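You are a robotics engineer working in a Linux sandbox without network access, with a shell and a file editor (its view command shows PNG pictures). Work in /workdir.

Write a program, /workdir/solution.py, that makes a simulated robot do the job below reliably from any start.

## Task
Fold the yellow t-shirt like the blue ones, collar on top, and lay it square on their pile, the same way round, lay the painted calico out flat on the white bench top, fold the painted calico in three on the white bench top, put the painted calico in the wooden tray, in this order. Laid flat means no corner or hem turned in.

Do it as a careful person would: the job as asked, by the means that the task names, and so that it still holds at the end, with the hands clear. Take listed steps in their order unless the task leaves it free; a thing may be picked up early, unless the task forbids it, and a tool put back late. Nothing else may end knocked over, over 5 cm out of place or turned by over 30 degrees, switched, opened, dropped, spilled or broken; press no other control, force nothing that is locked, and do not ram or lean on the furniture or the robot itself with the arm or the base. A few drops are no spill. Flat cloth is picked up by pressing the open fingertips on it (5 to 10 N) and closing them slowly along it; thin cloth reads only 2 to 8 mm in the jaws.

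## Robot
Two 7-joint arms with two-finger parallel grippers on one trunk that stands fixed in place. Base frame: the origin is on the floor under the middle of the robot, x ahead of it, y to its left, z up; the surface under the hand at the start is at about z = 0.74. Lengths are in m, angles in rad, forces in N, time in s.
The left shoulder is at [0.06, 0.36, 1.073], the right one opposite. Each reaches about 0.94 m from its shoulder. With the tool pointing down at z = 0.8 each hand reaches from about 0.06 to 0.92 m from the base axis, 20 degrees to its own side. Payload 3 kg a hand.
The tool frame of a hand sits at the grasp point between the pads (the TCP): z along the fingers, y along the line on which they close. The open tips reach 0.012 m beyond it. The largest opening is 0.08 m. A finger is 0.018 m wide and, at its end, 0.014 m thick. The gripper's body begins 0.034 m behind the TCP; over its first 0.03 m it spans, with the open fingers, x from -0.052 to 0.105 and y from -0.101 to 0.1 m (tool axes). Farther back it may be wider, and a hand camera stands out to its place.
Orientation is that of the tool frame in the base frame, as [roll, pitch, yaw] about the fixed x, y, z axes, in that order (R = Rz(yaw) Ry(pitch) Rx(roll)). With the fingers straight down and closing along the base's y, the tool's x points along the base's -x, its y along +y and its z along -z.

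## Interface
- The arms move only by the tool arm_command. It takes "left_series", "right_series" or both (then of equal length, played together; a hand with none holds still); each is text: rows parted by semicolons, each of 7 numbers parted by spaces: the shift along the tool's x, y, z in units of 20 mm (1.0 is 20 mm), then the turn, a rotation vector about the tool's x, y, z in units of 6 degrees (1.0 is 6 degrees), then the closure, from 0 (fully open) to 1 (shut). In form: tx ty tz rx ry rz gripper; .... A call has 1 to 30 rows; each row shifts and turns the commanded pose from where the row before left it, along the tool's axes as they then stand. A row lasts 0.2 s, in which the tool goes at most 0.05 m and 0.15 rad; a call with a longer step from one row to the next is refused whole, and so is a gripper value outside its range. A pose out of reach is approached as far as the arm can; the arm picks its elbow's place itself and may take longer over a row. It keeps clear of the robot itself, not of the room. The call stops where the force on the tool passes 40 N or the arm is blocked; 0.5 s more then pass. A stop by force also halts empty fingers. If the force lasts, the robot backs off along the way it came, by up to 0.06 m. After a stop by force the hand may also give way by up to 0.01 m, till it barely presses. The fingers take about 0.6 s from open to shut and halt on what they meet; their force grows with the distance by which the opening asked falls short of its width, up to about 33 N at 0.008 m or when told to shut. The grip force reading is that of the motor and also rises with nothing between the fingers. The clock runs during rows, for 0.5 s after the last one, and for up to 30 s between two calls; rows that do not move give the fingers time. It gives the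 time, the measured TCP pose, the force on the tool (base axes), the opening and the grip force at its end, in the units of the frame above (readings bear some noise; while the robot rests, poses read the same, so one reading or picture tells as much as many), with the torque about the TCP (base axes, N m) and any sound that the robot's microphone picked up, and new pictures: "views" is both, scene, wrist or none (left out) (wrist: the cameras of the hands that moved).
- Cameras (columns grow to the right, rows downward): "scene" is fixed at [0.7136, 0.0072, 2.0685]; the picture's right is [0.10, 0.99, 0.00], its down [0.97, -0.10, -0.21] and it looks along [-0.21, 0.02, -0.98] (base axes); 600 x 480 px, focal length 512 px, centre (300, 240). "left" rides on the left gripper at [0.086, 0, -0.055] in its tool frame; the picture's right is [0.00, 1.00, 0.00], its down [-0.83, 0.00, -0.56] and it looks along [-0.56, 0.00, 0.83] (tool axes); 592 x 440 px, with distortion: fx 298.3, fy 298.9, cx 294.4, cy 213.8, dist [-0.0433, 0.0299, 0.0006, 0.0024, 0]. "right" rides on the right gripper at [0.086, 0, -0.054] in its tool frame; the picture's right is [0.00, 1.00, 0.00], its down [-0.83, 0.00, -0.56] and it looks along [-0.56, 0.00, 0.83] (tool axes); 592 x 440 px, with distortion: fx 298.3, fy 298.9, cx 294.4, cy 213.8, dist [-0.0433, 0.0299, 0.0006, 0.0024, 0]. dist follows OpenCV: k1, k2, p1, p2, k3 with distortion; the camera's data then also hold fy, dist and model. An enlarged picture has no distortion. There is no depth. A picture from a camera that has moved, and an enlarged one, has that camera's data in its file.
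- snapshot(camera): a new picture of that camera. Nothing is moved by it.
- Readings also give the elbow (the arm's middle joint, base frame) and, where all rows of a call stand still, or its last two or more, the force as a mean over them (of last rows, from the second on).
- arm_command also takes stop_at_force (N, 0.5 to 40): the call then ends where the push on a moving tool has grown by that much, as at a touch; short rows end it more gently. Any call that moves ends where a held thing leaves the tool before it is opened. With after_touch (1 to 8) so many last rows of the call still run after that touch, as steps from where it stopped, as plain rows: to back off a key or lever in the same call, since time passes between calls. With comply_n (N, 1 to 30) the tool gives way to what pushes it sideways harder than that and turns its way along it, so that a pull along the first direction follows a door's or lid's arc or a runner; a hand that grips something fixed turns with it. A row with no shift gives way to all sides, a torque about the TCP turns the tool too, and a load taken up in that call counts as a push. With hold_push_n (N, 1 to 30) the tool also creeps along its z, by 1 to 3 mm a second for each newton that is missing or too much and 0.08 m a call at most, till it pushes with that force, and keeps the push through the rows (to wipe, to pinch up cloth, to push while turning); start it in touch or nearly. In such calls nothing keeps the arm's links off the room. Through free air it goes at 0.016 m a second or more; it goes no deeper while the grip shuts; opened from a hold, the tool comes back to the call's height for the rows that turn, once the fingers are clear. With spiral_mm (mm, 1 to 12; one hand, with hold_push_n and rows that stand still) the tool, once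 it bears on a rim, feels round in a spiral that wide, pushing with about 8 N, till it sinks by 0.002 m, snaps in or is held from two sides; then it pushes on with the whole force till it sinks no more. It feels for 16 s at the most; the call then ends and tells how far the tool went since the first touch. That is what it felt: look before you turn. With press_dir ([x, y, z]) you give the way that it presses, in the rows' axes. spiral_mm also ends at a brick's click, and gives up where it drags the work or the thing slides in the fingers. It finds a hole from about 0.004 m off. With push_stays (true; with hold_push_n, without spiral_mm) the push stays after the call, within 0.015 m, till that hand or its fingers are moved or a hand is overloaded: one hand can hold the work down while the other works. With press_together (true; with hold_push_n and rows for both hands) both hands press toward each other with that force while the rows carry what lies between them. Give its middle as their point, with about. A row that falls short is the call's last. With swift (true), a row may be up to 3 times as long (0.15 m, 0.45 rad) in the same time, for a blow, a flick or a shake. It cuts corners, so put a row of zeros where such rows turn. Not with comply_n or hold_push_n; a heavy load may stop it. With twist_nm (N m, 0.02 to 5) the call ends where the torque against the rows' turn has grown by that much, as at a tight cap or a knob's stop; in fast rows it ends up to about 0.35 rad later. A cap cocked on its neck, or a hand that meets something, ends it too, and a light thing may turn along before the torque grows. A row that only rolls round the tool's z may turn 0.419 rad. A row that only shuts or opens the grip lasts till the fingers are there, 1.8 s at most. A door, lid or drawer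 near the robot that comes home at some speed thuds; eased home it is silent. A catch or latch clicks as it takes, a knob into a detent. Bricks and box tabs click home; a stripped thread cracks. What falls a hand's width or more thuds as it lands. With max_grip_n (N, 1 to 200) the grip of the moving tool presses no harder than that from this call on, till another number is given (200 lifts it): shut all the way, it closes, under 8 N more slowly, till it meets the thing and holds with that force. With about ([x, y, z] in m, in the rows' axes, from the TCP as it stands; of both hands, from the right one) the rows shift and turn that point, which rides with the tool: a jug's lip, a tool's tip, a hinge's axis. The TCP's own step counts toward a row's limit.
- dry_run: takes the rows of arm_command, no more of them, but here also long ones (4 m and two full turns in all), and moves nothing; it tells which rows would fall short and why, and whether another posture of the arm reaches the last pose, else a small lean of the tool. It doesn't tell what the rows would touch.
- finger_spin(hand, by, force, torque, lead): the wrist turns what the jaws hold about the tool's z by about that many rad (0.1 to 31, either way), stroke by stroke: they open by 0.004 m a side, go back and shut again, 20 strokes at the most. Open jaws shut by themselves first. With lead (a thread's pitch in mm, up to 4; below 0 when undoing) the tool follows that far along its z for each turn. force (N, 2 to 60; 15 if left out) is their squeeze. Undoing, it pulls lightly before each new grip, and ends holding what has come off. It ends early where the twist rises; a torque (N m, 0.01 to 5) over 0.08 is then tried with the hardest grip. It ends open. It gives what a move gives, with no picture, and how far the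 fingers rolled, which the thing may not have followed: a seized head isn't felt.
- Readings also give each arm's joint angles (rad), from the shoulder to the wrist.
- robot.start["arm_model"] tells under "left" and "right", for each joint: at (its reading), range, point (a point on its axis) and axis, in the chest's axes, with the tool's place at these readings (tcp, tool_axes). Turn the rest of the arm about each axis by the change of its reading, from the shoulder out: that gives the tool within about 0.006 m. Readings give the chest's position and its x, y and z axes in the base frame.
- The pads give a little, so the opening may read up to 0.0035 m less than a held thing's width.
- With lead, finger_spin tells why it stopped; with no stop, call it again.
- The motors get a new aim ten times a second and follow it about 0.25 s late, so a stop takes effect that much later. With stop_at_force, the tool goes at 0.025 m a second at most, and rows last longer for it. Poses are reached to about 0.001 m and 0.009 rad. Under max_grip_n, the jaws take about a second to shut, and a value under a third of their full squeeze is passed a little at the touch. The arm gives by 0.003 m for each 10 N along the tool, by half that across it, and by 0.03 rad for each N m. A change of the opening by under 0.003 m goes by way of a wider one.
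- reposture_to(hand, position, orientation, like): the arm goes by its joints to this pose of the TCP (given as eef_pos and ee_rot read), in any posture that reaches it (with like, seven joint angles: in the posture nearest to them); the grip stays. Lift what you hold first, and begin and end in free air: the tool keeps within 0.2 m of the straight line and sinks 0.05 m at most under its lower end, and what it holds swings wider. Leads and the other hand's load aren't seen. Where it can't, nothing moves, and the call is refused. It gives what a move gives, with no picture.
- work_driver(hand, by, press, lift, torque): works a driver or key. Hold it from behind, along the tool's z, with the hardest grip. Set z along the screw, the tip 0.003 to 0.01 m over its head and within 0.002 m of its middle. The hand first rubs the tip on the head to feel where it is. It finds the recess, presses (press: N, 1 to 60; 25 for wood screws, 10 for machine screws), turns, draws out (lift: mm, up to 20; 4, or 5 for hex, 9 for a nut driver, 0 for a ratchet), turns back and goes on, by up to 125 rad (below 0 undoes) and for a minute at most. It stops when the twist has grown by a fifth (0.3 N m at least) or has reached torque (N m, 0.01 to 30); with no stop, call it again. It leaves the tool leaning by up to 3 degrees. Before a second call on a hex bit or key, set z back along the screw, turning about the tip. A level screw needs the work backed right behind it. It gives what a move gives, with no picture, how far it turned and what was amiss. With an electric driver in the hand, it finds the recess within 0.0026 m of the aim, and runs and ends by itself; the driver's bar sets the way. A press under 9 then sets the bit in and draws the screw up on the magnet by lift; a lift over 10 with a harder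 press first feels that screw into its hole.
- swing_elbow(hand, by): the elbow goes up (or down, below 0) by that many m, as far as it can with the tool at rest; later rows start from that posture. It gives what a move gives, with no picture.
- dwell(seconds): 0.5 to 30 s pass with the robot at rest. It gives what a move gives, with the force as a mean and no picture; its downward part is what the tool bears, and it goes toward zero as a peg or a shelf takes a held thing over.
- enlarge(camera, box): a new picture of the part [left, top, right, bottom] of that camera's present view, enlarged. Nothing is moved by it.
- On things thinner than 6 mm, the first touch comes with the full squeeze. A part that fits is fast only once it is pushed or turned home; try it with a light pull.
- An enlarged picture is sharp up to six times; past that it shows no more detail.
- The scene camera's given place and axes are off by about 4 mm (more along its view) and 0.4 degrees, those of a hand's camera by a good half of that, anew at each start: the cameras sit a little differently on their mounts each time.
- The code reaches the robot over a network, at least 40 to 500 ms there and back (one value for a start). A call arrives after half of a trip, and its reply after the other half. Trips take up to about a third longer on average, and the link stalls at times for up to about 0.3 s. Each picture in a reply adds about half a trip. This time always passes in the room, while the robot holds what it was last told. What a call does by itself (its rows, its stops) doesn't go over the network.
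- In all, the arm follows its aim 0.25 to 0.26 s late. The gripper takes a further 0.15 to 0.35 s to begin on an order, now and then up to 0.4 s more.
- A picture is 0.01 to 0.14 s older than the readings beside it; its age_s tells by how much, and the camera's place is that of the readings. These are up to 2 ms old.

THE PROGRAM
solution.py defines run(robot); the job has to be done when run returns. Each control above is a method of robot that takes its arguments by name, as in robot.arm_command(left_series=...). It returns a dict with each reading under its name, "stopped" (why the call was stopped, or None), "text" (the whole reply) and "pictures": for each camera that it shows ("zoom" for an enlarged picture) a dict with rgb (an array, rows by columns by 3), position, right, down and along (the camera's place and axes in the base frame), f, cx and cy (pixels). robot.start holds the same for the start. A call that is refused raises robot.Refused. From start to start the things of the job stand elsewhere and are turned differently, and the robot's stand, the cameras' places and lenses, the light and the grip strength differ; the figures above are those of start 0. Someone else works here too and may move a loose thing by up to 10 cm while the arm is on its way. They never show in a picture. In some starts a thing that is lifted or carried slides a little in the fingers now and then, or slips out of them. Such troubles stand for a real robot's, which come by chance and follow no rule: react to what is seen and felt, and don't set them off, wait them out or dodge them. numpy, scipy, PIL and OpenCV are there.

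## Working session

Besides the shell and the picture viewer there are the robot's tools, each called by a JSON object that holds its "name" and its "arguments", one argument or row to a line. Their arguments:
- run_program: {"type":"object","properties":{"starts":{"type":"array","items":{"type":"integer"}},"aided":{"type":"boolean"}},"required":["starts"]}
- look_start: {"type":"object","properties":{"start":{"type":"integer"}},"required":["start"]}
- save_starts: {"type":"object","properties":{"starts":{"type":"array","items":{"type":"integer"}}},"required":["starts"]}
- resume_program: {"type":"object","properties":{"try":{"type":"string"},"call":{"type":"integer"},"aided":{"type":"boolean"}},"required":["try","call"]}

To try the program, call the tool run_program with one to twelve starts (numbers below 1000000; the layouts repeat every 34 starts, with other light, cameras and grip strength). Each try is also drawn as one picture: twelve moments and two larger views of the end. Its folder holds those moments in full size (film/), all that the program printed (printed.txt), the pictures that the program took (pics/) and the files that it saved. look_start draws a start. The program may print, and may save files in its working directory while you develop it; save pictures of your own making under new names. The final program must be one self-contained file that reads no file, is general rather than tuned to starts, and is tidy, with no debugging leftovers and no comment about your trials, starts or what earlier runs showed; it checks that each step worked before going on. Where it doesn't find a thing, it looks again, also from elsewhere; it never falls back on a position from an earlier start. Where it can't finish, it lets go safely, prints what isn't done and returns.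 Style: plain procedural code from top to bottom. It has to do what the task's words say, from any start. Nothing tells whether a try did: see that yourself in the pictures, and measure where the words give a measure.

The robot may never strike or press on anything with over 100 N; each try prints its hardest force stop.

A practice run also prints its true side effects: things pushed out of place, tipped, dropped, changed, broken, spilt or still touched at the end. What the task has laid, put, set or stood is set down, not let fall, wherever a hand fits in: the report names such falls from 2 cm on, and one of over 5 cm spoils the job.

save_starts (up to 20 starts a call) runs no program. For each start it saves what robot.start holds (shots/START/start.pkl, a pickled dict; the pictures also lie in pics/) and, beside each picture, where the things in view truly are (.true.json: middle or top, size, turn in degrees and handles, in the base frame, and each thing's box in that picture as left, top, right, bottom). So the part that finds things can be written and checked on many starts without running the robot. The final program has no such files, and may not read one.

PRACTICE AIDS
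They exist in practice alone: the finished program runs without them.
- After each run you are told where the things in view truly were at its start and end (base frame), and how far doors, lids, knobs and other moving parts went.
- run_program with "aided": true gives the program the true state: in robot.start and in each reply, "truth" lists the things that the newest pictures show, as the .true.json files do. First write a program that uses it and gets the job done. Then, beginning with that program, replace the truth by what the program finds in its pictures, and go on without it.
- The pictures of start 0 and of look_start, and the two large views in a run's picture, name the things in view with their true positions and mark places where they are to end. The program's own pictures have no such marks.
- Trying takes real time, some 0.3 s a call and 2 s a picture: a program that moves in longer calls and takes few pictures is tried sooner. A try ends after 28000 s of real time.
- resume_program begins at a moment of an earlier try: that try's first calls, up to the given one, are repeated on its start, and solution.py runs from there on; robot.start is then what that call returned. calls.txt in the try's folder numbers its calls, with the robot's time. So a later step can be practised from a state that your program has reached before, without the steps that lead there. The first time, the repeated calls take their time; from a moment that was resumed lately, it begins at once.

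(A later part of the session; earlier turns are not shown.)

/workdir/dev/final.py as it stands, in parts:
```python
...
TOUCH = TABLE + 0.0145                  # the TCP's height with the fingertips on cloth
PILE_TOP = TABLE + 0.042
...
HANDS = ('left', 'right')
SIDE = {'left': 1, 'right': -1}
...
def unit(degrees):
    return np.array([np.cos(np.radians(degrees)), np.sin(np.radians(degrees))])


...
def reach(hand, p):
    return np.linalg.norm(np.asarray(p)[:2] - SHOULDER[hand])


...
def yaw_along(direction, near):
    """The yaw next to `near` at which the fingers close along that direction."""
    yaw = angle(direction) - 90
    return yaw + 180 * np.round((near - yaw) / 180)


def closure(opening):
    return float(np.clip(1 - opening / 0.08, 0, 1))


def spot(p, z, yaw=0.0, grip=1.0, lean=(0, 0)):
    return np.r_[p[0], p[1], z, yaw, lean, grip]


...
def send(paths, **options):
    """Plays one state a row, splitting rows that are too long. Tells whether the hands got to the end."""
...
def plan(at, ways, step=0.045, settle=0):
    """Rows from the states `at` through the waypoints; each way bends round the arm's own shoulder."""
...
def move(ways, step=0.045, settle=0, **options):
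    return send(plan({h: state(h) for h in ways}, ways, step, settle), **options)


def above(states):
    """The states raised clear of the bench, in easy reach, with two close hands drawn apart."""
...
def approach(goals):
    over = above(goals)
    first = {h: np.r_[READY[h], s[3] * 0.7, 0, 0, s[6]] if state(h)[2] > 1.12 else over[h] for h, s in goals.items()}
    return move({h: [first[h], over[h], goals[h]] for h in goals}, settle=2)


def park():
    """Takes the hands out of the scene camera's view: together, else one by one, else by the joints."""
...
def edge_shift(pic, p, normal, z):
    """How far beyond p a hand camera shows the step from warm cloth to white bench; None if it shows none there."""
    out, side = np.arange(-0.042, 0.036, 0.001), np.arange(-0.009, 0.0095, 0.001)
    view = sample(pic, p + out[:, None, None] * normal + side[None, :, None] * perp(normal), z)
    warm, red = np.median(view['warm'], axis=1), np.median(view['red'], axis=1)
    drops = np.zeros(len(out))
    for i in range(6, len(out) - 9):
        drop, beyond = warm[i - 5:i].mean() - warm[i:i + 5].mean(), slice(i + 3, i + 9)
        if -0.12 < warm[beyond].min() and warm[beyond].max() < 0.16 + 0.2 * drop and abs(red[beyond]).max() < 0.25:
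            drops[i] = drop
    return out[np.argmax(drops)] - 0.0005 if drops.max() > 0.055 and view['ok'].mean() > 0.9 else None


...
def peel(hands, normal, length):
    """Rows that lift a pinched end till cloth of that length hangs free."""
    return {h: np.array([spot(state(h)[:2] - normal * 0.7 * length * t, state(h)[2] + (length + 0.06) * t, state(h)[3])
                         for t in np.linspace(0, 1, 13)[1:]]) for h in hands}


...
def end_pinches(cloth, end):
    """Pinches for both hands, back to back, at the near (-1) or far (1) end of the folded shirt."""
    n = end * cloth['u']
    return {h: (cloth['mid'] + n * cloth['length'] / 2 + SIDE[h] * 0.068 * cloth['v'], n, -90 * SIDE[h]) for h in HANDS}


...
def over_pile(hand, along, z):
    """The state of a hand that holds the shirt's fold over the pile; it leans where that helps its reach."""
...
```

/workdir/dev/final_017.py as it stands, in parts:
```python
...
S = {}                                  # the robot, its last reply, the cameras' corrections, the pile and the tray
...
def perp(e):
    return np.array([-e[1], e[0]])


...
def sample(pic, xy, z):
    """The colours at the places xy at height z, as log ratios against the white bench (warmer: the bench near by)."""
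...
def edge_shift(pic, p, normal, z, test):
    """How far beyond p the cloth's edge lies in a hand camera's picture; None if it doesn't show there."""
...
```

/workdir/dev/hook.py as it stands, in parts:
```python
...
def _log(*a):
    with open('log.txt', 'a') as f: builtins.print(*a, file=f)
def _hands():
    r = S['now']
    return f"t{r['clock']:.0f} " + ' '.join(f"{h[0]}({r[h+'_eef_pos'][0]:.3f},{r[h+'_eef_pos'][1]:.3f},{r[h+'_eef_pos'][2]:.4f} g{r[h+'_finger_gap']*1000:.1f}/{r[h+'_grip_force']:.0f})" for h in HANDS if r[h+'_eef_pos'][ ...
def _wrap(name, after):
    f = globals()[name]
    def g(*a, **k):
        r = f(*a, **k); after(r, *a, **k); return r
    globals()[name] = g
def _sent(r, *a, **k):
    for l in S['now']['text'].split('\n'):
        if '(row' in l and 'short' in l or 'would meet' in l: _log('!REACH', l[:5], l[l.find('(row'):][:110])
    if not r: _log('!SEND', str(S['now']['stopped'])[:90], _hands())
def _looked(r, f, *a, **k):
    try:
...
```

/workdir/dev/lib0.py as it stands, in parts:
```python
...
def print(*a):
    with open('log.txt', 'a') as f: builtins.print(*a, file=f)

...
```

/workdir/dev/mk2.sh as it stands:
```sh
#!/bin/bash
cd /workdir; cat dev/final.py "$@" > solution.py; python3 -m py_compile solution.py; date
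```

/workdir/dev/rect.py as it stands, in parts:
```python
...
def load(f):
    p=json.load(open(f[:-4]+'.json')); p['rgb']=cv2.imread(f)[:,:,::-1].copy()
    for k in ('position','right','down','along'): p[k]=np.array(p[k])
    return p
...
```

View /workdir/v1.png

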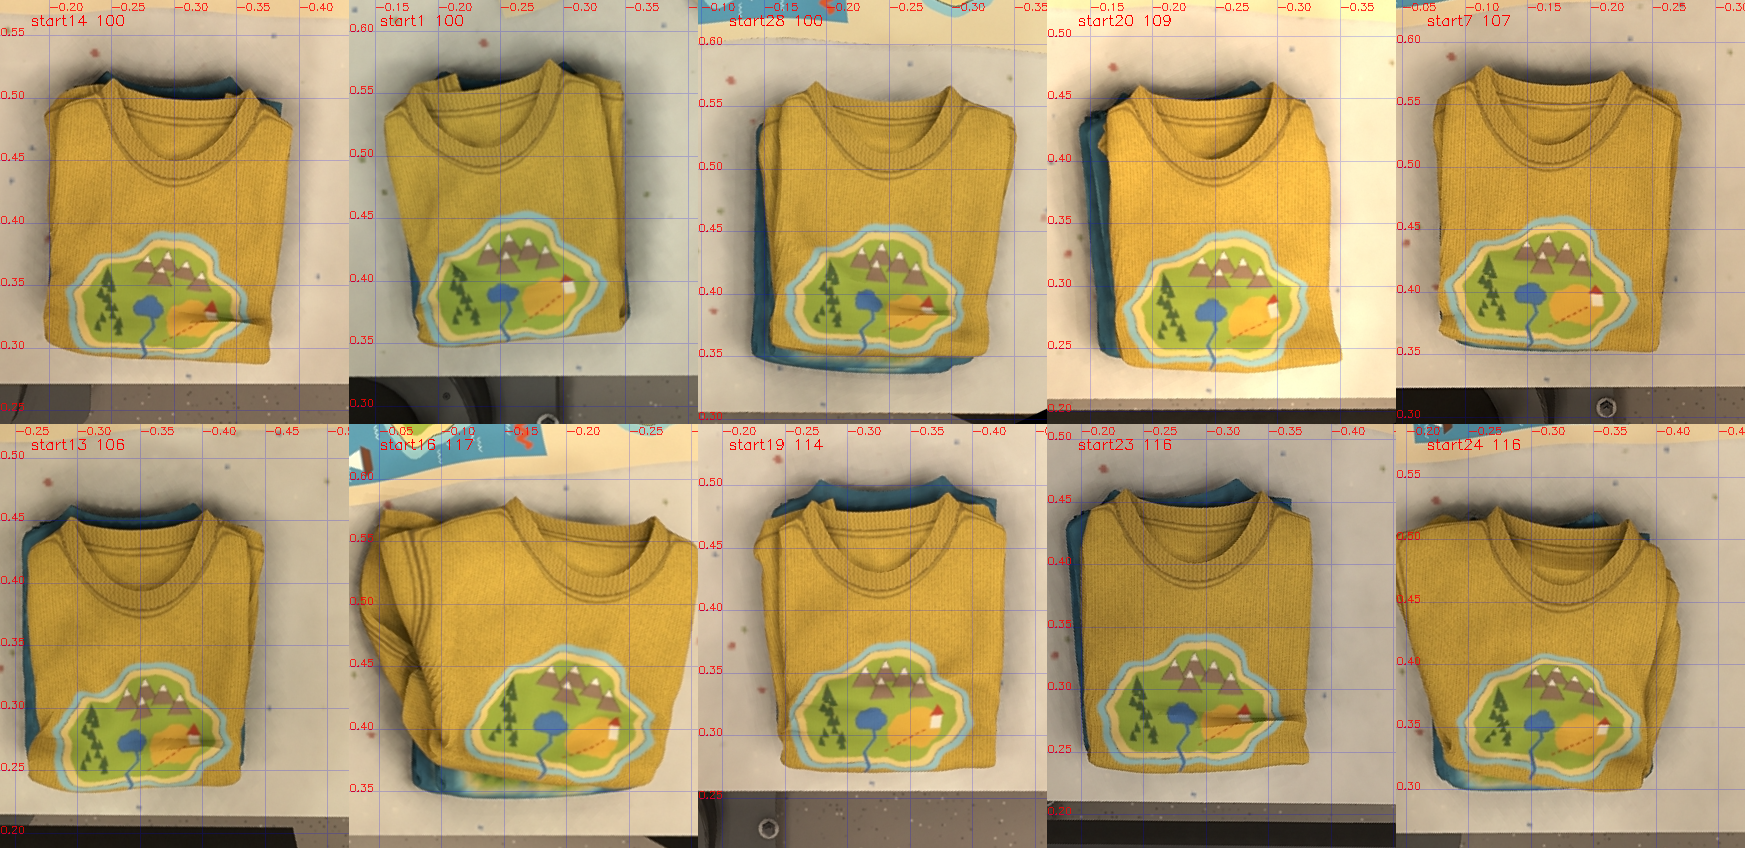

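View /workdir/v2.png

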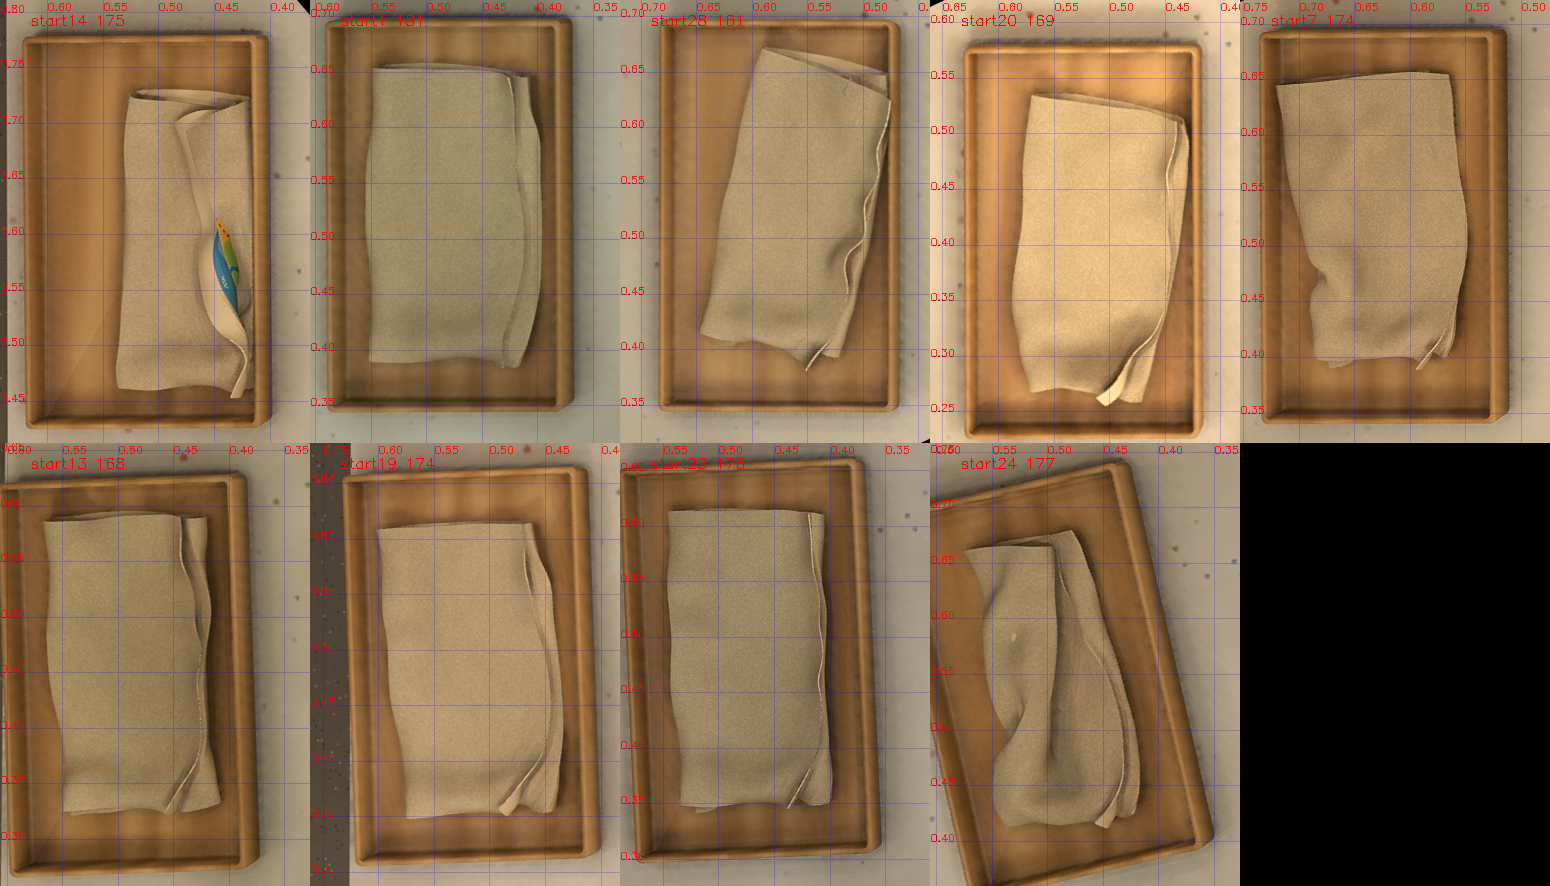

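```bash
cd /workdir; ls runs/023_start2/pics | grep -E "left|right" | grep png | tr '\n' ' '; echo; ls runs/023_start16/pics | grep -E "left|right" | grep png | tr '\n' ' '; cat runs/023_start2/pics/000_left.json; cat dev/mont.py
```

```text
000_left.png 000_right.png 002_left.png 003_right.png 016_right.png 017_left.png 038_right.png 039_left.png 065_left.png 066_right.png 087_left.png 088_right.png 101_left.png 102_right.png 116_left.png 117_right.png 131_left.png 132_right.png 
000_left.png 000_right.png 002_left.png 003_right.png 024_right.png 025_left.png 047_right.png 048_left.png 072_left.png 073_right.png 094_left.png 095_right.png 104_left.png 105_right.png {"position": [0.4504, 0.1806, 1.054], "right": [-0.0004, 1.0, -0.0], "down": [0.8277, 0.0003, 0.5611], "along": [0.5611, 0.0002, -0.8277], "f": 298.3, "cx": 294.4, "cy": 213.8, "fy": 298.9, "dist": [-0.0433, 0.0299, 0.0006, 0.0024, 0], "model": "radial", "age_s": 0.102}import sys,glob
from PIL import Image, ImageDraw
out=sys.argv[1]; cols=int(sys.argv[2]); w=int(sys.argv[3]); fs=sys.argv[4:]
ims=[Image.open(f).convert('RGB') for f in fs]
h=max(int(i.height*w/i.width) for i in ims)
M=Image.new('RGB',(cols*w,h*((len(ims)+cols-1)//cols)))
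for k,(i,f) in enumerate(zip(ims,fs)):
    j=i.resize((w,int(i.height*w/i.width)),Image.LANCZOS); ImageDraw.Draw(j).text((3,3),f.split('/')[1][:14]+' '+f.split('/')[-1],fill=(255,0,0)); M.paste(j,((k%cols)*w,(k//cols)*h))
M.save(out)
```

```bash
cd /workdir; python3 dev/mont.py v1.png 3 560 runs/023_start2/pics/087_left.png runs/023_start16/pics/094_left.png runs/023_start16/pics/104_left.png runs/023_start2/pics/088_right.png runs/023_start16/pics/095_right.png runs/023_start16/pics/105_right.png
```

```text
(no output)
```

View /workdir/v1.png

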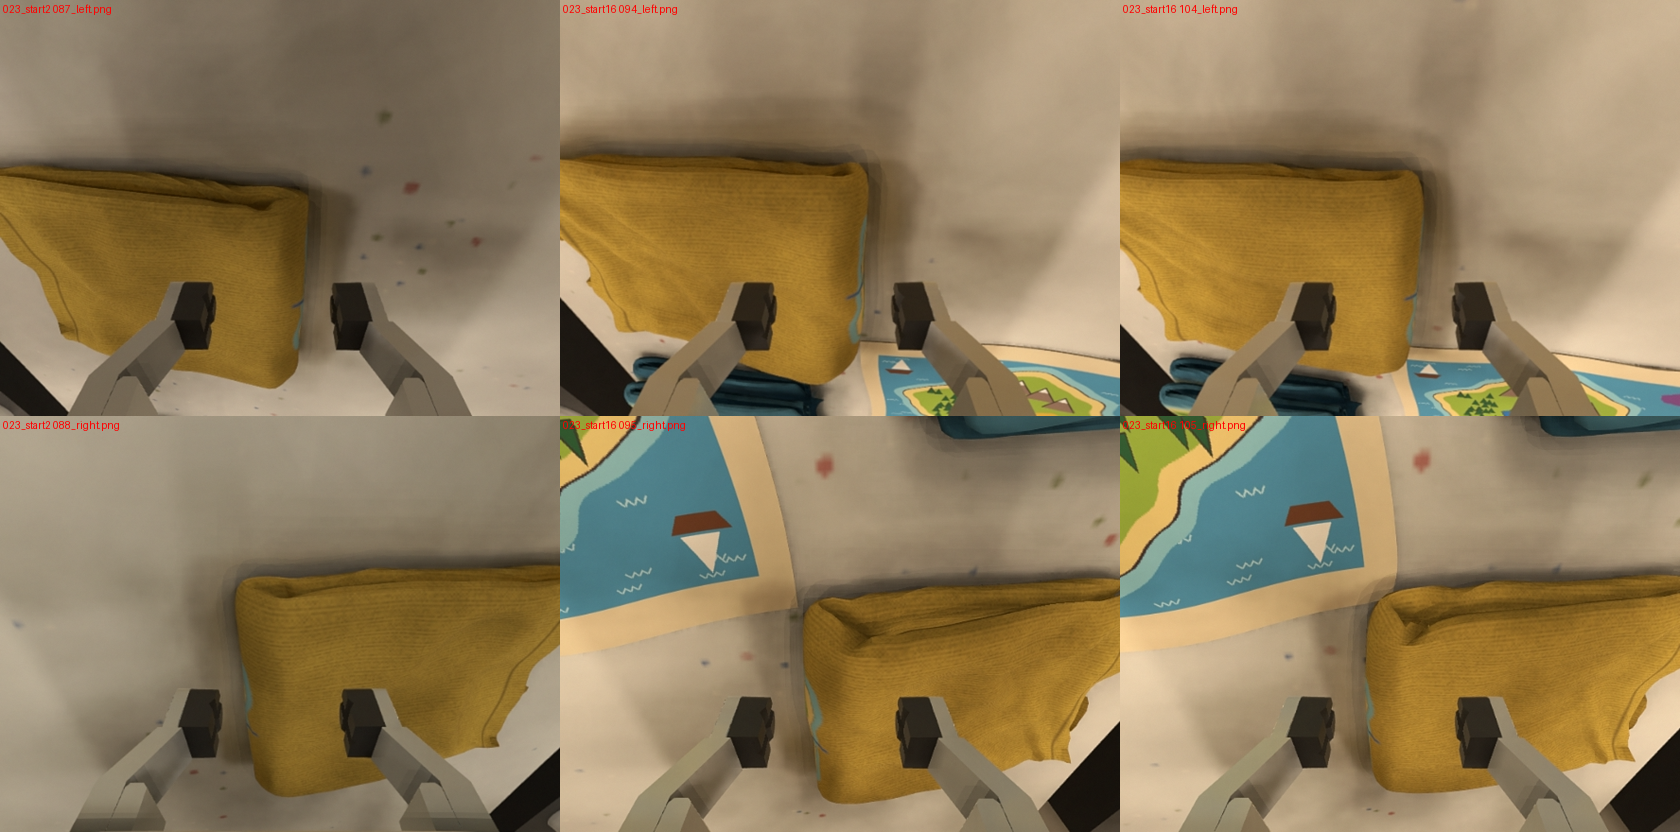

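```bash
cd /workdir; cat > dev/f12.py <<'E'
import sys,json,cv2,re,glob,numpy as np
sys.path.insert(0,'/workdir/dev'); import final as F
def pic(f):
    d=json.load(open(f[:-4]+'.json')); d['rgb']=cv2.imread(f)[:,:,::-1]; d['camera']=f.split('_')[-1][:-4]; return d
def tcp(p):
    r,d,a=(np.array(p[k]) for k in ('right','down','along')); x=-.83*d-.56*a; z=-.56*d+.83*a
    return np.array(p['position'])-.086*x+.055*z, r, z
if __name__=='__main__':
  np.set_printoptions(precision=2,suppress=True,linewidth=220)
  for f in sys.argv[1:]:
    L=open(f.split('/pics')[0]+'/log.txt').readline(); W=eval(L[L.index('{'):]); F.S.update(white={k:np.array(v) for k,v in W.items()},warp=np.eye(2,3))
    p=pic(f); t,r,z=tcp(p); n=r[:2]/np.linalg.norm(r[:2]); n=n if n[0]>0 else -n
    e=t[:2]+n*.0075
    out,side=np.arange(-0.042,0.036,0.001),np.arange(-0.009,0.0095,0.001)
    v=F.sample(p,e+out[:,None,None]*n+side[None,:,None]*F.perp(n),.746)
    print(f,t,F.edge_shift(p,e,n,.746))
    for k in ('warm','red','light'): print(k,np.median(v[k],axis=1)[34::2])
E
python3 dev/f12.py runs/023_start2/pics/087_left.png runs/023_start16/pics/094_left.png runs/023_start16/pics/104_left.png runs/023_start2/pics/088_right.png runs/023_start16/pics/095_right.png; grep -n -A22 "^def edge_shift" dev/final_017.py
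```

```text
runs/023_start2/pics/087_left.png [0.57 0.12 0.81] 0.021500000000000054
warm [0.91 0.92 0.88 0.67 0.35 0.28 0.27 0.25 0.23 0.21 0.19 0.18 0.17 0.15 0.12 0.1  0.07 0.05 0.04 0.04 0.03 0.03]
red [0.21 0.21 0.21 0.19 0.13 0.11 0.1  0.1  0.09 0.1  0.09 0.09 0.08 0.08 0.07 0.06 0.05 0.04 0.04 0.04 0.03 0.04]
light [-0.47 -0.47 -0.47 -0.52 -0.66 -0.7  -0.63 -0.49 -0.42 -0.38 -0.37 -0.37 -0.37 -0.36 -0.3  -0.23 -0.14 -0.08 -0.03 -0.01 -0.    0.  ]
runs/023_start16/pics/094_left.png [0.58 0.13 0.82] 0.01850000000000005
warm [0.91 0.91 0.88 0.69 0.41 0.34 0.32 0.3  0.29 0.27 0.26 0.24 0.22 0.18 0.15 0.12 0.1  0.08 0.07 0.06 0.05 0.05]
red [0.21 0.21 0.21 0.18 0.13 0.12 0.11 0.11 0.11 0.1  0.1  0.09 0.09 0.08 0.07 0.06 0.05 0.04 0.03 0.03 0.02 0.02]
light [-0.56 -0.55 -0.54 -0.59 -0.74 -0.77 -0.72 -0.59 -0.51 -0.45 -0.42 -0.42 -0.42 -0.38 -0.34 -0.27 -0.2  -0.13 -0.07 -0.04 -0.03 -0.  ]
runs/023_start16/pics/104_left.png [0.6  0.13 0.81] 0.010500000000000044
warm [0.91 0.87 0.62 0.34 0.3  0.27 0.24 0.22 0.2  0.17 0.13 0.09 0.08 0.07 0.06 0.06 0.05 0.05 0.05 0.05 0.05 0.05]
red [0.21 0.21 0.18 0.12 0.11 0.1  0.1  0.09 0.08 0.07 0.06 0.05 0.04 0.04 0.04 0.04 0.03 0.03 0.02 0.02 0.02 0.02]
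light [-0.55 -0.55 -0.67 -0.88 -0.85 -0.77 -0.61 -0.54 -0.48 -0.44 -0.34 -0.25 -0.18 -0.15 -0.13 -0.12 -0.09 -0.06 -0.02 -0.01  0.    0.01]
runs/023_start2/pics/088_right.png [ 0.58 -0.02  0.81] 0.004500000000000039
warm [0.81 0.82 0.82 0.83 0.84 0.84 0.68 0.27 0.14 0.13 0.14 0.16 0.16 0.14 0.12 0.11 0.09 0.08 0.07 0.06 0.05 0.05]
red [0.19 0.19 0.19 0.2  0.2  0.2  0.18 0.1  0.06 0.06 0.07 0.07 0.07 0.07 0.06 0.05 0.05 0.04 0.04 0.03 0.03 0.02]
light [-0.36 -0.39 -0.41 -0.45 -0.47 -0.52 -0.6  -0.68 -0.59 -0.51 -0.43 -0.38 -0.34 -0.32 -0.29 -0.25 -0.22 -0.18 -0.12 -0.06 -0.02  0.  ]
runs/023_start16/pics/095_right.png [ 0.58 -0.01  0.81] 0.0015000000000000365
warm [0.83 0.85 0.86 0.87 0.8  0.34 0.11 0.07 0.08 0.08 0.08 0.08 0.08 0.08 0.08 0.08 0.07 0.07 0.06 0.06 0.05 0.05]
red [0.19 0.19 0.2  0.2  0.19 0.1  0.03 0.03 0.03 0.03 0.04 0.04 0.04 0.04 0.04 0.04 0.04 0.03 0.03 0.03 0.02 0.01]
light [-0.44 -0.44 -0.46 -0.49 -0.55 -0.62 -0.59 -0.54 -0.49 -0.39 -0.34 -0.31 -0.31 -0.31 -0.29 -0.26 -0.23 -0.21 -0.16 -0.1  -0.04  0.01]
419:def edge_shift(pic, p, normal, z, test):
420-    """How far beyond p the cloth's edge lies in a hand camera's picture; None if it doesn't show there."""
421-    out, side = np.arange(-0.042, 0.036, 0.001), np.arange(-0.009, 0.0095, 0.001)
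422-    view = sample(pic, p + out[:, None, None] * normal + side[None, :, None] * perp(normal), z)
423-    cloth = test(view).mean(1)
424-    drop = [cloth[i - 12:i].mean() - cloth[i:i + 6].mean() for i in range(12, len(out) - 5)]
425-    best = int(np.argmax(drop))
426-    return out[best + 12] - 0.0005 if drop[best] > 0.6 and view['ok'].mean() > 0.9 else None
427-
428-
429-def calibrate_cameras():
430-    """Takes each camera's white from the bench, and fits the scene camera's view of the shirt to the hand cameras'."""
431-    box = (0.19, 0.88, -0.28, 0.56)
432-    move({h: [spot((0.45, 0.22 * SIDE[h]), 1.08, 0, 0)] for h in HANDS}, settle=2)
433-    hand_pics = [snapshot(h) for h in HANDS]
434-    park()
435-    scene = enlarged(snapshot('scene'), box)
436-    for pic in hand_pics + [scene]:
437-        for cast in (0.3, 0.08):
438-            view = top_view([pic], (0.33, 0.85, -0.25, 0.45))
439-            plain = view['ok'] & (np.abs(view['warm']) < cast) & (np.abs(view['red']) < cast)
440-            if plain.sum() > 2000:
441-                plain &= view['light'] > np.percentile(view['light'][plain], 90) - 0.3
```

```bash
cd /workdir; python3 - <<'E'
import pickle,numpy as np
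d=pickle.load(open('shots/2/start.pkl','rb'))
for h in ('left','right'):
    m=d['arm_model'][h]; print(h, m.keys() if isinstance(m,dict) else type(m))
    print(m)
E
cat > dev/f13.py <<'E'
import sys,glob,numpy as np
sys.path.insert(0,'/workdir/dev'); import final as F
from f12 import pic,tcp
for d in sys.argv[1:]:
    L=open(d+'/log.txt').read().split('\n'); L0=[l for l in L if l.startswith('warp')][0]; W=eval(L0[L0.index('{'):]); F.S.update(white={k:np.array(v) for k,v in W.items()},warp=np.eye(2,3))
    fs=sorted(glob.glob(d+'/pics/*_left.png')+glob.glob(d+'/pics/*_right.png'))[4:]; es=[l.split()[2] for l in L if l.startswith('edge')]; o=[]
    for f,e0 in zip(fs,es):
        p=pic(f); t,r,z=tcp(p); n=r[:2]/np.linalg.norm(r[:2])
        v=[F.sample(p,(t[:2]+s*n*.04)[None,None]+np.zeros((5,5,2)),.745) for s in (1,-1)]
        c=[abs(x['warm'].mean())+abs(x['red'].mean()) for x in v]; n=n if c[0]<c[1] else -n
        shirt=max(x['warm'].mean() for x in v)>.55
        e=F.edge_shift(p,t[:2]+n*(.008 if shirt else .015),n,.744)
        o.append(f"{e0}>{None if e is None else round(e*1000)}")
    print(d[-7:],' '.join(o))
E
sed -i 's/warm\[beyond\].max() < 0.16 + 0.2 \* drop/warm[beyond].max() < 0.13 + 0.6 * drop/' dev/final.py; python3 dev/f13.py runs/023_* runs/022_*
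```

```text
left dict_keys(['at', 'range', 'point', 'axis', 'slides', 'tcp', 'tool_axes'])
{'at': [0.2419, -0.02967, 0.11956, 2.30122, 0.00454, 0.86987, 0.35797], 'range': [[-2.86234, 2.86234], [-1.72788, 1.72788], [-2.86234, 2.86234], [0.10472, 3.03687], [-2.86234, 2.86234], [-0.57596, 3.12414], [-3.64774, 2.07694]], 'point': [[0.06, 0.36, 0.0], [0.06, 0.36, 0.0], [0.0509, 0.3622, 0.3159], [0.128, 0.3331, 0.3183], [0.4525, 0.2111, 0.1337], [0.4525, 0.2111, 0.1337], [0.5349, 0.1803, 0.0267]], 'axis': [[0.0, 0.0, -1.0], [0.2395, 0.9709, 0.0], [0.0288, -0.0071, -0.9996], [0.3535, 0.9354, 0.0035], [-0.7157, 0.268, 0.645], [0.3508, 0.9365, 0.0], [0.0, 0.0, 1.0]], 'slides': [False, False, False, False, False, False, False], 'tcp': [0.5349, 0.1803, -0.0733], 'tool_axes': [[-1.0, 0.0004, 0.0], [0.0004, 1.0, 0.0], [0.0, 0.0, -1.0]]}
right dict_keys(['at', 'range', 'point', 'axis', 'slides', 'tcp', 'tool_axes'])
{'at': [0.11711, -0.23457, 0.10105, 2.33595, 0.02723, 1.03917, 0.20211], 'range': [[-2.86234, 2.86234], [-1.72788, 1.72788], [-2.86234, 2.86234], [0.10472, 3.03687], [-2.86234, 2.86234], [-0.57596, 3.12414], [-3.64774, 2.07694]], 'point': [[0.06, -0.36, 0.0], [0.06, -0.36, 0.0], [-0.0129, -0.3686, 0.3073], [0.0654, -0.351, 0.3264], [0.4302, -0.2741, 0.2029], [0.4302, -0.2741, 0.2029], [0.5164, -0.2565, 0.0959]], 'axis': [[0.0, 0.0, 1.0], [-0.1169, 0.9931, 0.0], [-0.2308, -0.0272, 0.9726], [-0.2138, 0.9766, -0.0234], [0.8446, 0.1727, -0.5068], [-0.2003, 0.9797, 0.0001], [0.0001, 0.0001, -1.0]], 'slides': [False, False, False, False, False, False, False], 'tcp': [0.5164, -0.2564, -0.0041], 'tool_axes': [[-1.0, 0.0005, -0.0001], [0.0005, 1.0, 0.0001], [0.0001, 0.0001, -1.0]]}
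_start1 3>4 4>4 3>2 0>2 -1>-2 -2>-2 23>2 5>8 -1>-2 0>0 3>1 2>4 -1>3
start13 2>2 6>4 2>1 4>6 5>6 3>8 -7>-9 -4>-7 0>2 -3>-8 1>2 2>1 5>7
start14 5>7 1>4 0>1 7>8 1>0 1>3 24>-2 -2>-1 2>5 -4>-6 2>2 5>5 0>5
start16 4>8 4>11 2>3 0>7 2>7 3>3 18>-2 0>1 15>-4 -3>-2
start19 2>3 4>4 2>2 -2>-4 -7>-8 -3>-1 None>3 None>4 25>12 None>3 0>-1 0>-1 3>0 3>2 -6>2
_start2 3>2 3>0 2>0 1>2 0>3 1>3 22>-2 1>5 None>-5 -3>-3 -9>-8 -22>-20 5>-8 -12>-17
start20 5>6 -2>-2 0>-2 4>7 1>3 0>5 26>2 1>1 3>2 -1>-3 2>0 3>4 2>9
start23 5>6 5>7 -1>-4 -2>2 1>4 -1>1 None>-3 None>2 None>-1 3>6 -3>-4 -4>-9 3>1 5>4 -1>5
start24 1>5 -3>-3 1>4 -2>0 -5>-3 -3>3 None>4 2>5 17>-1 4>4 -1>1 -4>-3 2>-2 1>-3 -5>7
start25 2>4 -2>-3 3>2 3>4 -5>-3 -4>-1 24>4 2>4 25>26 7>8 5>4 5>6 4>1 8>8
start28 1>2 2>3 6>7 4>6 1>1 4>8 None>3 -1>1 1>-2 3>0 1>2 1>0 2>11
_start7 4>7 1>0 2>2 6>7 0>1 2>6 21>-5 0>5 0>3 0>0 4>3 3>2 1>8
_start0 None>None 1>5 3>1 1>1 0>-3 -3>4
start11 None>None 0>1 0>1 4>3 2>4 -2>0
start18 None>None 0>-2 -1>-1 3>2 3>4 -2>5
start20 None>None 5>4 -2>-4 2>1 3>6 2>5
start22 None>None -1>0 4>1 4>3 1>None -2>6
start27 None>None 0>-3 1>-2 2>3 2>0 3>13
start32 None>None 0>-4 3>0 4>6 2>3 0>6
start33 None>None 1>-2 -2>-1 2>-6 6>9 0>8
_start4 None>None -1>-5 1>0 3>-1 0>3 0>8
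_start5 None>None -1>-2 0>0 2>0 3>5 -7>-4
_start6 None>None 1>-2 1>1 3>-1 5>7 -1>7
_start8 None>None 0>3 -3>-2 3>4 6>7 -2>2
```

```bash
cd /workdir
python3 - <<'E'
p='/workdir/dev/hook.py'; s=open(p).read()
s=s.replace("def _wrap(name","def _q():\n    return ' '.join(h[0] + str(np.round(S['now'][h + '_joint angles'], 2).tolist()).replace(' ', '') for h in HANDS)\ndef _wrap(name",1)
s=s.replace("if not r: _log('!SEND', str(S['now']['stopped'])[:90], _hands())","if not r: _log('!SEND', str(S['now']['stopped'])[:90], _hands())\n    with open('q.txt', 'a') as f: builtins.print(_hands(), _q(), file=f)")
open(p,'w').write(s)
E
cat > dev/x4.py <<'E'

def run(robot):
    S.update(robot=robot, now=robot.start, grip={h: closure(robot.start[h + '_finger_gap']) for h in HANDS},
             warp=np.array([1.0007, -0.0022, 0.0018, 0.0022, 1.0007, 0.0042]).reshape(2, 3),
             white={'left': np.array([0.09, 0.15]), 'right': np.array([0.07, 0.14]), 'scene': np.array([0.08, 0.13])})
    _log(_q())
    S['pile'] = {'mid': np.array([.393, -.366]), 'u': X, 'v': Y, 'length': .21, 'width': .178}
    packet = {'mid': np.array([.476, .04]), 'u': unit(2), 'v': unit(92), 'length': .217, 'width': .18}
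    goals = {h: spot(p, TOUCH + .06, yaw_along(n, yaw), .5, -8 * n) for h, (p, n, yaw) in end_pinches(packet, 1).items()}
    approach(goals); _log('at', _q())
    lift = peel(HANDS, packet['u'], 0.16); send(lift); _log('lift', _q())
    across = plan({h: lift[h][-1] for h in HANDS}, {h: [over_pile(h, .138, 1.02)] for h in HANDS}, 0.03, 8)
    send(across); _log('across', _hands(), _q()); _log(S['now']['text'])
E
bash dev/mk2.sh dev/hook.py dev/x4.py
```

```text
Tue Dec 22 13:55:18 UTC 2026
```

{"name": "resume_program", "arguments": {
  "try": "023_start2",
  "call": 65
}}

```text
start 2: the program ran to its end; ended at 173 s after 3 calls; force stops 0; side effects: none; picture: runs/024_start2/film.png
truly, at the start (base frame, m): yellow t-shirt middle [0.528, 0.02, 0.742]; painted calico middle [0.672, -0.416, 0.751]; white bench top top [0.597, 0.0, 0.74], turned -90.0 degrees; calico tray top [0.732, 0.457, 0.745], turned 2.0 degrees; folded blue t-shirt middle [0.397, -0.367, 0.771], turned -89.0 degrees; folded blue t-shirt middle [0.395, -0.364, 0.75], turned -92.0 degrees; wooden tray middle [0.732, 0.457, 0.752], turned 2.0 degrees
truly, at the end (base frame, m): yellow t-shirt middle [0.49, 0.041, 0.751]; painted calico middle [0.672, -0.416, 0.751]; white bench top top [0.597, 0.0, 0.74], turned -90.0 degrees; calico tray top [0.732, 0.457, 0.745], turned 2.0 degrees; folded blue t-shirt middle [0.397, -0.367, 0.771], turned -89.0 degrees; folded blue t-shirt middle [0.395, -0.364, 0.75], turned -92.0 degrees
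```

```bash
cd /workdir; cat runs/024_start2/log.txt
```

```text
l[-0.95,-0.65,0.24,2.2,0.14,1.58,-0.76] r[-1.3,-0.73,0.46,2.18,0.3,1.62,-0.92]
at l[2.6,-0.94,-2.11,1.96,-0.91,0.99,-0.56] r[-0.09,0.83,0.73,1.79,-0.58,0.9,-0.7]
lift l[1.92,-0.62,-1.27,2.32,-0.66,1.12,-0.5] r[-0.46,-0.02,1.14,2.18,0.03,0.98,-0.94]
!REACH left  (row 9: joint 1 at its end (1 is at the shoulder); short by 0.004 m and 0.0 rad)
!SEND None t173 l(0.507,-0.144,1.0232 g0.0/17) r(0.509,-0.286,1.0245 g0.2/17)
across t173 l(0.507,-0.144,1.0232 g0.0/17) r(0.509,-0.286,1.0245 g0.2/17) l[2.86,-1.16,-1.59,1.72,-1.12,1.25,-0.14] r[-0.57,-0.29,0.71,2.44,0.24,0.93,-1.61]
clock: 173.1
left_eef_pos: [0.507, -0.1439, 1.0232]
left_ee_rot: [-3.137, 0.249, 1.585]
left_wrist_force: [0.4, 0.2, 0.2]
left_torque: [0.02, 0.03, -0.03]
left_finger_gap: 0.0
left_grip_force: 17.4
left_joint angles: [2.859, -1.155, -1.588, 1.724, -1.122, 1.246, -0.143]
left_elbow: [0.3623, 0.3604, 1.1966]
left hand out of reach, approached as far as the arm can: row 9 (row 9: joint 1 at its end (1 is at the shoulder); short by 0.004 m and 0.0 rad)
right_eef_pos: [0.5089, -0.2858, 1.0245]
right_ee_rot: [-3.135, 0.002, -1.552]
right_wrist_force: [0.8, -0.9, -0.1]
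right_torque: [0.0, 0.03, -0.03]
right_finger_gap: 0.0002
right_grip_force: 17.4
right_joint angles: [-0.567, -0.293, 0.714, 2.442, 0.241, 0.932, -1.611]
right_elbow: [0.0615, -0.2935, 1.392]
left joints allow a turn about the tool's z of: [3.491, -2.094]
right joints allow a turn about the tool's z of: [3.316, -2.094]
chest position: [0.0, -0.0003, 1.0729]
chest axes: [[1.0, -0.0001, -0.0001], [0.0001, 1.0, 0.0], [0.0001, 0.0, 1.0]]
```

```bash
cd /workdir; cat > dev/x4.py <<'E'

def approach2(goals, more):
    over = above(goals)
    first = {h: np.r_[0.06 + np.clip(reach(h, s) + more, 0.39, 0.72), 0.30 * SIDE[h], 0.95, s[3] * 0.7, 0, 0, s[6]] for h, s in goals.items()}
    move({h: [first[h]] for h in goals}); _log(' first', _q())
    move({h: [over[h]] for h in goals}); _log(' over', _q())
    return move({h: [goals[h]] for h in goals}, settle=2)
def run(robot):
    S.update(robot=robot, now=robot.start, grip={h: closure(robot.start[h + '_finger_gap']) for h in HANDS})
    for more, pile, lane in ((-1, (.393, -.366), .04), (0.0, (.393, -.366), .04), (0.1, (.393, -.366), .04), (0.1, (.35, -.38), .04), (0.1, (.45, -.17), .09), (0.1, (.35, -.25), .04), (0.1, (.45, -.38), .04), (-1, (.45, -.38), .04)):
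        _log('==', more, pile, _q())
        S['pile'] = {'mid': np.array(pile), 'u': X, 'v': Y, 'length': .21, 'width': .178}
        packet = {'mid': np.array([.476, lane]), 'u': unit(2), 'v': unit(92), 'length': .217, 'width': .18}
        goals = {h: spot(p, TOUCH + .06, yaw_along(n, yaw), .5, -8 * n) for h, (p, n, yaw) in end_pinches(packet, 1).items()}
        approach2(goals, more); _log(' at', _q())
        lift = peel(HANDS, packet['u'], 0.16); send(lift); _log(' lift', _q())
        across = plan({h: lift[h][-1] for h in HANDS}, {h: [over_pile(h, .138, 1.02)] for h in HANDS}, 0.03, 2)
        if send(across):
            _log(' across', _q())
            down = {h: np.array([over_pile(h, .138 - .21 * t, PILE_TOP + .04 + 0.175 * (1 - t ** 1.25)) for t in np.linspace(0, 1, 18)]) for h in HANDS}
            send(down); _log(' down', _q())
        park()
E
bash dev/mk2.sh dev/hook.py dev/x4.py
```

```text
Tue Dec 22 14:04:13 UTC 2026
```

{"name": "resume_program", "arguments": {
  "try": "023_start2",
  "call": 65
}}

```text
start 2: the program ran to its end; ended at 372 s after 56 calls; force stops 0; side effects: none; picture: runs/025_start2/film.png
truly, at the start (base frame, m): yellow t-shirt middle [0.528, 0.02, 0.742]; painted calico middle [0.672, -0.416, 0.751]; white bench top top [0.597, 0.0, 0.74], turned -90.0 degrees; calico tray top [0.732, 0.457, 0.745], turned 2.0 degrees; folded blue t-shirt middle [0.397, -0.367, 0.771], turned -89.0 degrees; folded blue t-shirt middle [0.395, -0.364, 0.75], turned -92.0 degrees; wooden tray middle [0.732, 0.457, 0.752], turned 2.0 degrees
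truly, at the end (base frame, m): yellow t-shirt middle [0.49, 0.041, 0.751]; painted calico middle [0.672, -0.416, 0.751]; white bench top top [0.597, 0.0, 0.74], turned -90.0 degrees; calico tray top [0.732, 0.457, 0.745], turned 2.0 degrees
```

```bash
cd /workdir; cat runs/025_start2/log.txt
```

```text
== -1 (0.393, -0.366) l[-0.95,-0.65,0.24,2.2,0.14,1.58,-0.76] r[-1.3,-0.73,0.46,2.18,0.3,1.62,-0.92]
 first l[-0.5,-0.33,0.69,2.7,0.32,0.73,-1.16] r[-0.85,-0.51,1.06,2.68,0.61,0.83,-1.42]
 over l[-0.43,0.42,0.71,2.15,-0.33,0.83,-1.04] r[-1.92,-0.62,2.26,1.98,0.63,0.99,-1.61]
 at l[-0.67,1.29,1.3,1.89,-1.25,1.28,-0.43] r[-1.95,-0.84,2.41,1.75,0.74,0.98,-1.5]
 lift l[-1.01,1.06,1.84,2.25,-1.01,1.44,-0.26] r[-1.08,-0.04,1.74,2.16,0.05,0.97,-0.97]
 across l[0.21,1.25,1.4,1.16,-1.11,1.16,-0.26] r[-1.88,0.68,1.84,2.35,-0.73,1.13,-1.18]
 down l[0.18,1.3,1.16,1.73,-1.48,0.75,0.31] r[-2.0,0.59,1.52,2.85,-0.98,0.9,-1.09]
== 0.0 (0.393, -0.366) l[-2.35,1.12,2.42,2.14,-0.68,1.92,0.16] r[-2.47,1.03,2.44,2.15,-0.61,1.85,0.08]
 first l[-1.11,0.99,1.45,1.98,-1.06,1.25,-0.32] r[-0.93,0.88,1.27,1.81,-0.92,1.19,-0.49]
 over l[-0.96,1.1,1.39,2.07,-1.09,1.27,-0.58] r[-0.67,1.0,1.26,1.92,-0.96,1.2,-0.6]
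 at l[-0.66,1.21,1.24,1.93,-1.18,1.2,-0.44] r[-0.37,1.14,1.12,1.74,-1.02,1.15,-0.5]
 lift l[-1.03,0.97,1.83,2.26,-0.95,1.38,-0.29] r[-0.81,0.78,1.69,2.12,-0.83,1.27,-0.36]
 across l[0.2,1.19,1.32,1.2,-1.02,1.11,-0.27] r[-1.7,1.08,1.82,2.29,-1.04,1.43,-0.97]
 down l[0.24,1.22,1.08,1.72,-1.38,0.66,0.3] r[-2.06,1.1,1.48,2.82,-1.29,1.34,-0.92]
== 0.1 (0.393, -0.366) l[-2.38,1.08,2.43,2.13,-0.65,1.89,0.14] r[-2.37,1.08,2.42,2.13,-0.66,1.89,0.14]
 first l[-0.82,1.03,1.27,1.59,-1.01,1.3,-0.46] r[-0.68,1.09,1.23,1.37,-1.02,1.37,-0.57]
 over l[-0.95,1.04,1.36,2.06,-1.05,1.24,-0.6] r[-0.69,1.09,1.31,1.92,-1.05,1.26,-0.56]
 at l[-0.64,1.15,1.21,1.92,-1.13,1.17,-0.46] r[-0.41,1.22,1.19,1.74,-1.12,1.22,-0.46]
 lift l[-1.08,0.9,1.83,2.28,-0.9,1.32,-0.33] r[-0.78,0.89,1.71,2.11,-0.91,1.34,-0.3]
 across l[0.22,1.16,1.26,1.18,-0.95,1.09,-0.3] r[-1.68,1.18,1.83,2.28,-1.1,1.5,-0.93]
 down l[0.26,1.16,1.03,1.74,-1.32,0.62,0.29] r[-2.06,1.23,1.47,2.8,-1.35,1.44,-0.9]
== 0.1 (0.35, -0.38) l[-2.41,1.07,2.43,2.14,-0.64,1.87,0.12] r[-2.31,1.13,2.42,2.12,-0.69,1.94,0.19]
 first l[-0.79,1.0,1.23,1.58,-0.98,1.29,-0.48] r[-0.69,1.15,1.29,1.36,-1.09,1.41,-0.56]
 over l[-0.94,1.0,1.34,2.07,-1.01,1.2,-0.62] r[-0.71,1.17,1.37,1.9,-1.12,1.34,-0.54]
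 at l[-0.62,1.12,1.18,1.93,-1.09,1.13,-0.48] r[-0.44,1.28,1.25,1.74,-1.19,1.27,-0.45]
 lift l[-1.09,0.86,1.83,2.28,-0.87,1.29,-0.35] r[-0.77,0.99,1.74,2.11,-0.99,1.41,-0.26]
 across l[0.26,1.09,1.22,1.25,-0.92,1.05,-0.22] r[-1.8,1.34,1.92,2.4,-1.16,1.63,-0.92]
 down l[0.35,1.1,0.98,1.75,-1.29,0.6,0.37] r[-2.15,0.47,1.62,2.91,-0.86,0.9,-1.24]
== 0.1 (0.45, -0.17) l[-2.44,1.05,2.43,2.15,-0.62,1.85,0.1] r[-2.47,1.05,2.45,2.16,-0.61,1.84,0.1]
 first l[-0.84,0.94,1.23,1.68,-0.94,1.23,-0.47] r[-0.65,1.02,1.13,1.37,-0.93,1.33,-0.63]
 over l[-1.04,0.96,1.33,2.11,-1.0,1.18,-0.7] r[-0.54,1.04,1.24,1.83,-0.97,1.23,-0.54]
 at l[-0.74,1.07,1.18,2.0,-1.08,1.12,-0.55] r[-0.22,1.18,1.11,1.6,-1.02,1.19,-0.47]
 lift l[-1.27,0.86,1.91,2.36,-0.85,1.28,-0.43] r[-0.6,0.81,1.59,2.0,-0.85,1.29,-0.29]
 across l[-0.26,0.95,1.32,1.59,-0.86,1.17,-0.42] r[-1.17,0.93,1.66,2.08,-0.96,1.34,-0.69]
 down l[-0.21,0.93,1.09,2.18,-1.23,0.67,0.12] r[-1.34,0.96,1.42,2.72,-1.31,1.0,-0.36]
== 0.1 (0.35, -0.25) l[-2.45,1.05,2.43,2.15,-0.62,1.85,0.1] r[-2.42,1.08,2.44,2.16,-0.64,1.87,0.13]
 first l[-0.8,0.96,1.2,1.6,-0.93,1.26,-0.49] r[-0.67,1.06,1.19,1.38,-0.98,1.35,-0.59]
 over l[-0.91,0.96,1.31,2.07,-0.98,1.17,-0.64] r[-0.69,1.06,1.29,1.92,-1.03,1.25,-0.58]
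 at l[-0.61,1.08,1.15,1.93,-1.05,1.1,-0.49] r[-0.4,1.19,1.17,1.74,-1.09,1.19,-0.48]
 lift l[-1.11,0.8,1.84,2.29,-0.82,1.25,-0.37] r[-0.78,0.86,1.7,2.11,-0.88,1.32,-0.32]
 across l[-0.11,0.88,1.31,1.66,-0.84,1.11,-0.23] r[-1.58,1.13,1.92,2.42,-1.03,1.46,-0.7]
 down l[0.1,0.91,1.04,2.12,-1.22,0.66,0.36] r[-1.7,0.53,1.56,2.94,-0.74,0.85,-0.9]
== 0.1 (0.45, -0.38) l[-2.41,1.05,2.43,2.13,-0.63,1.87,0.11] r[-2.47,1.03,2.45,2.16,-0.6,1.84,0.08]
 first l[-0.8,0.99,1.22,1.59,-0.97,1.27,-0.48] r[-0.63,1.02,1.11,1.34,-0.91,1.32,-0.63]
 over l[-0.93,0.99,1.32,2.07,-1.0,1.19,-0.62] r[-0.67,0.99,1.25,1.94,-0.96,1.19,-0.61]
 at l[-0.63,1.1,1.18,1.94,-1.07,1.13,-0.48] r[-0.36,1.13,1.11,1.73,-1.01,1.14,-0.5]
 lift l[-1.11,0.84,1.85,2.3,-0.86,1.28,-0.35] r[-0.78,0.77,1.68,2.11,-0.82,1.26,-0.35]
 across l[0.44,1.25,1.18,0.73,-0.86,1.17,-0.51] r[-1.57,1.02,1.71,2.1,-1.03,1.41,-1.04]
 down l[0.28,1.2,0.98,1.6,-1.21,0.59,0.12] r[-1.98,1.08,1.43,2.72,-1.39,1.17,-0.92]
== -1 (0.45, -0.38) l[-2.45,1.03,2.43,2.16,-0.61,1.83,0.1] r[-2.42,1.06,2.44,2.14,-0.64,1.87,0.12]
 first l[-1.74,0.85,1.85,2.63,-0.96,1.08,-0.23] r[-1.69,0.91,1.82,2.62,-1.02,1.12,-0.24]
 over l[-0.91,0.94,1.3,2.08,-0.96,1.16,-0.64] r[-0.68,1.02,1.28,1.91,-0.98,1.23,-0.6]
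 at l[-0.6,1.07,1.14,1.93,-1.04,1.09,-0.49] r[-0.39,1.16,1.15,1.74,-1.06,1.18,-0.48]
 lift l[-1.11,0.8,1.84,2.3,-0.82,1.24,-0.37] r[-0.78,0.82,1.69,2.11,-0.86,1.29,-0.33]
 across l[0.45,1.24,1.14,0.72,-0.82,1.18,-0.52] r[-1.56,1.08,1.72,2.1,-1.07,1.44,-1.03]
 down l[0.3,1.18,0.96,1.6,-1.18,0.56,0.11] r[-1.99,1.14,1.46,2.73,-1.39,1.25,-0.9]
```

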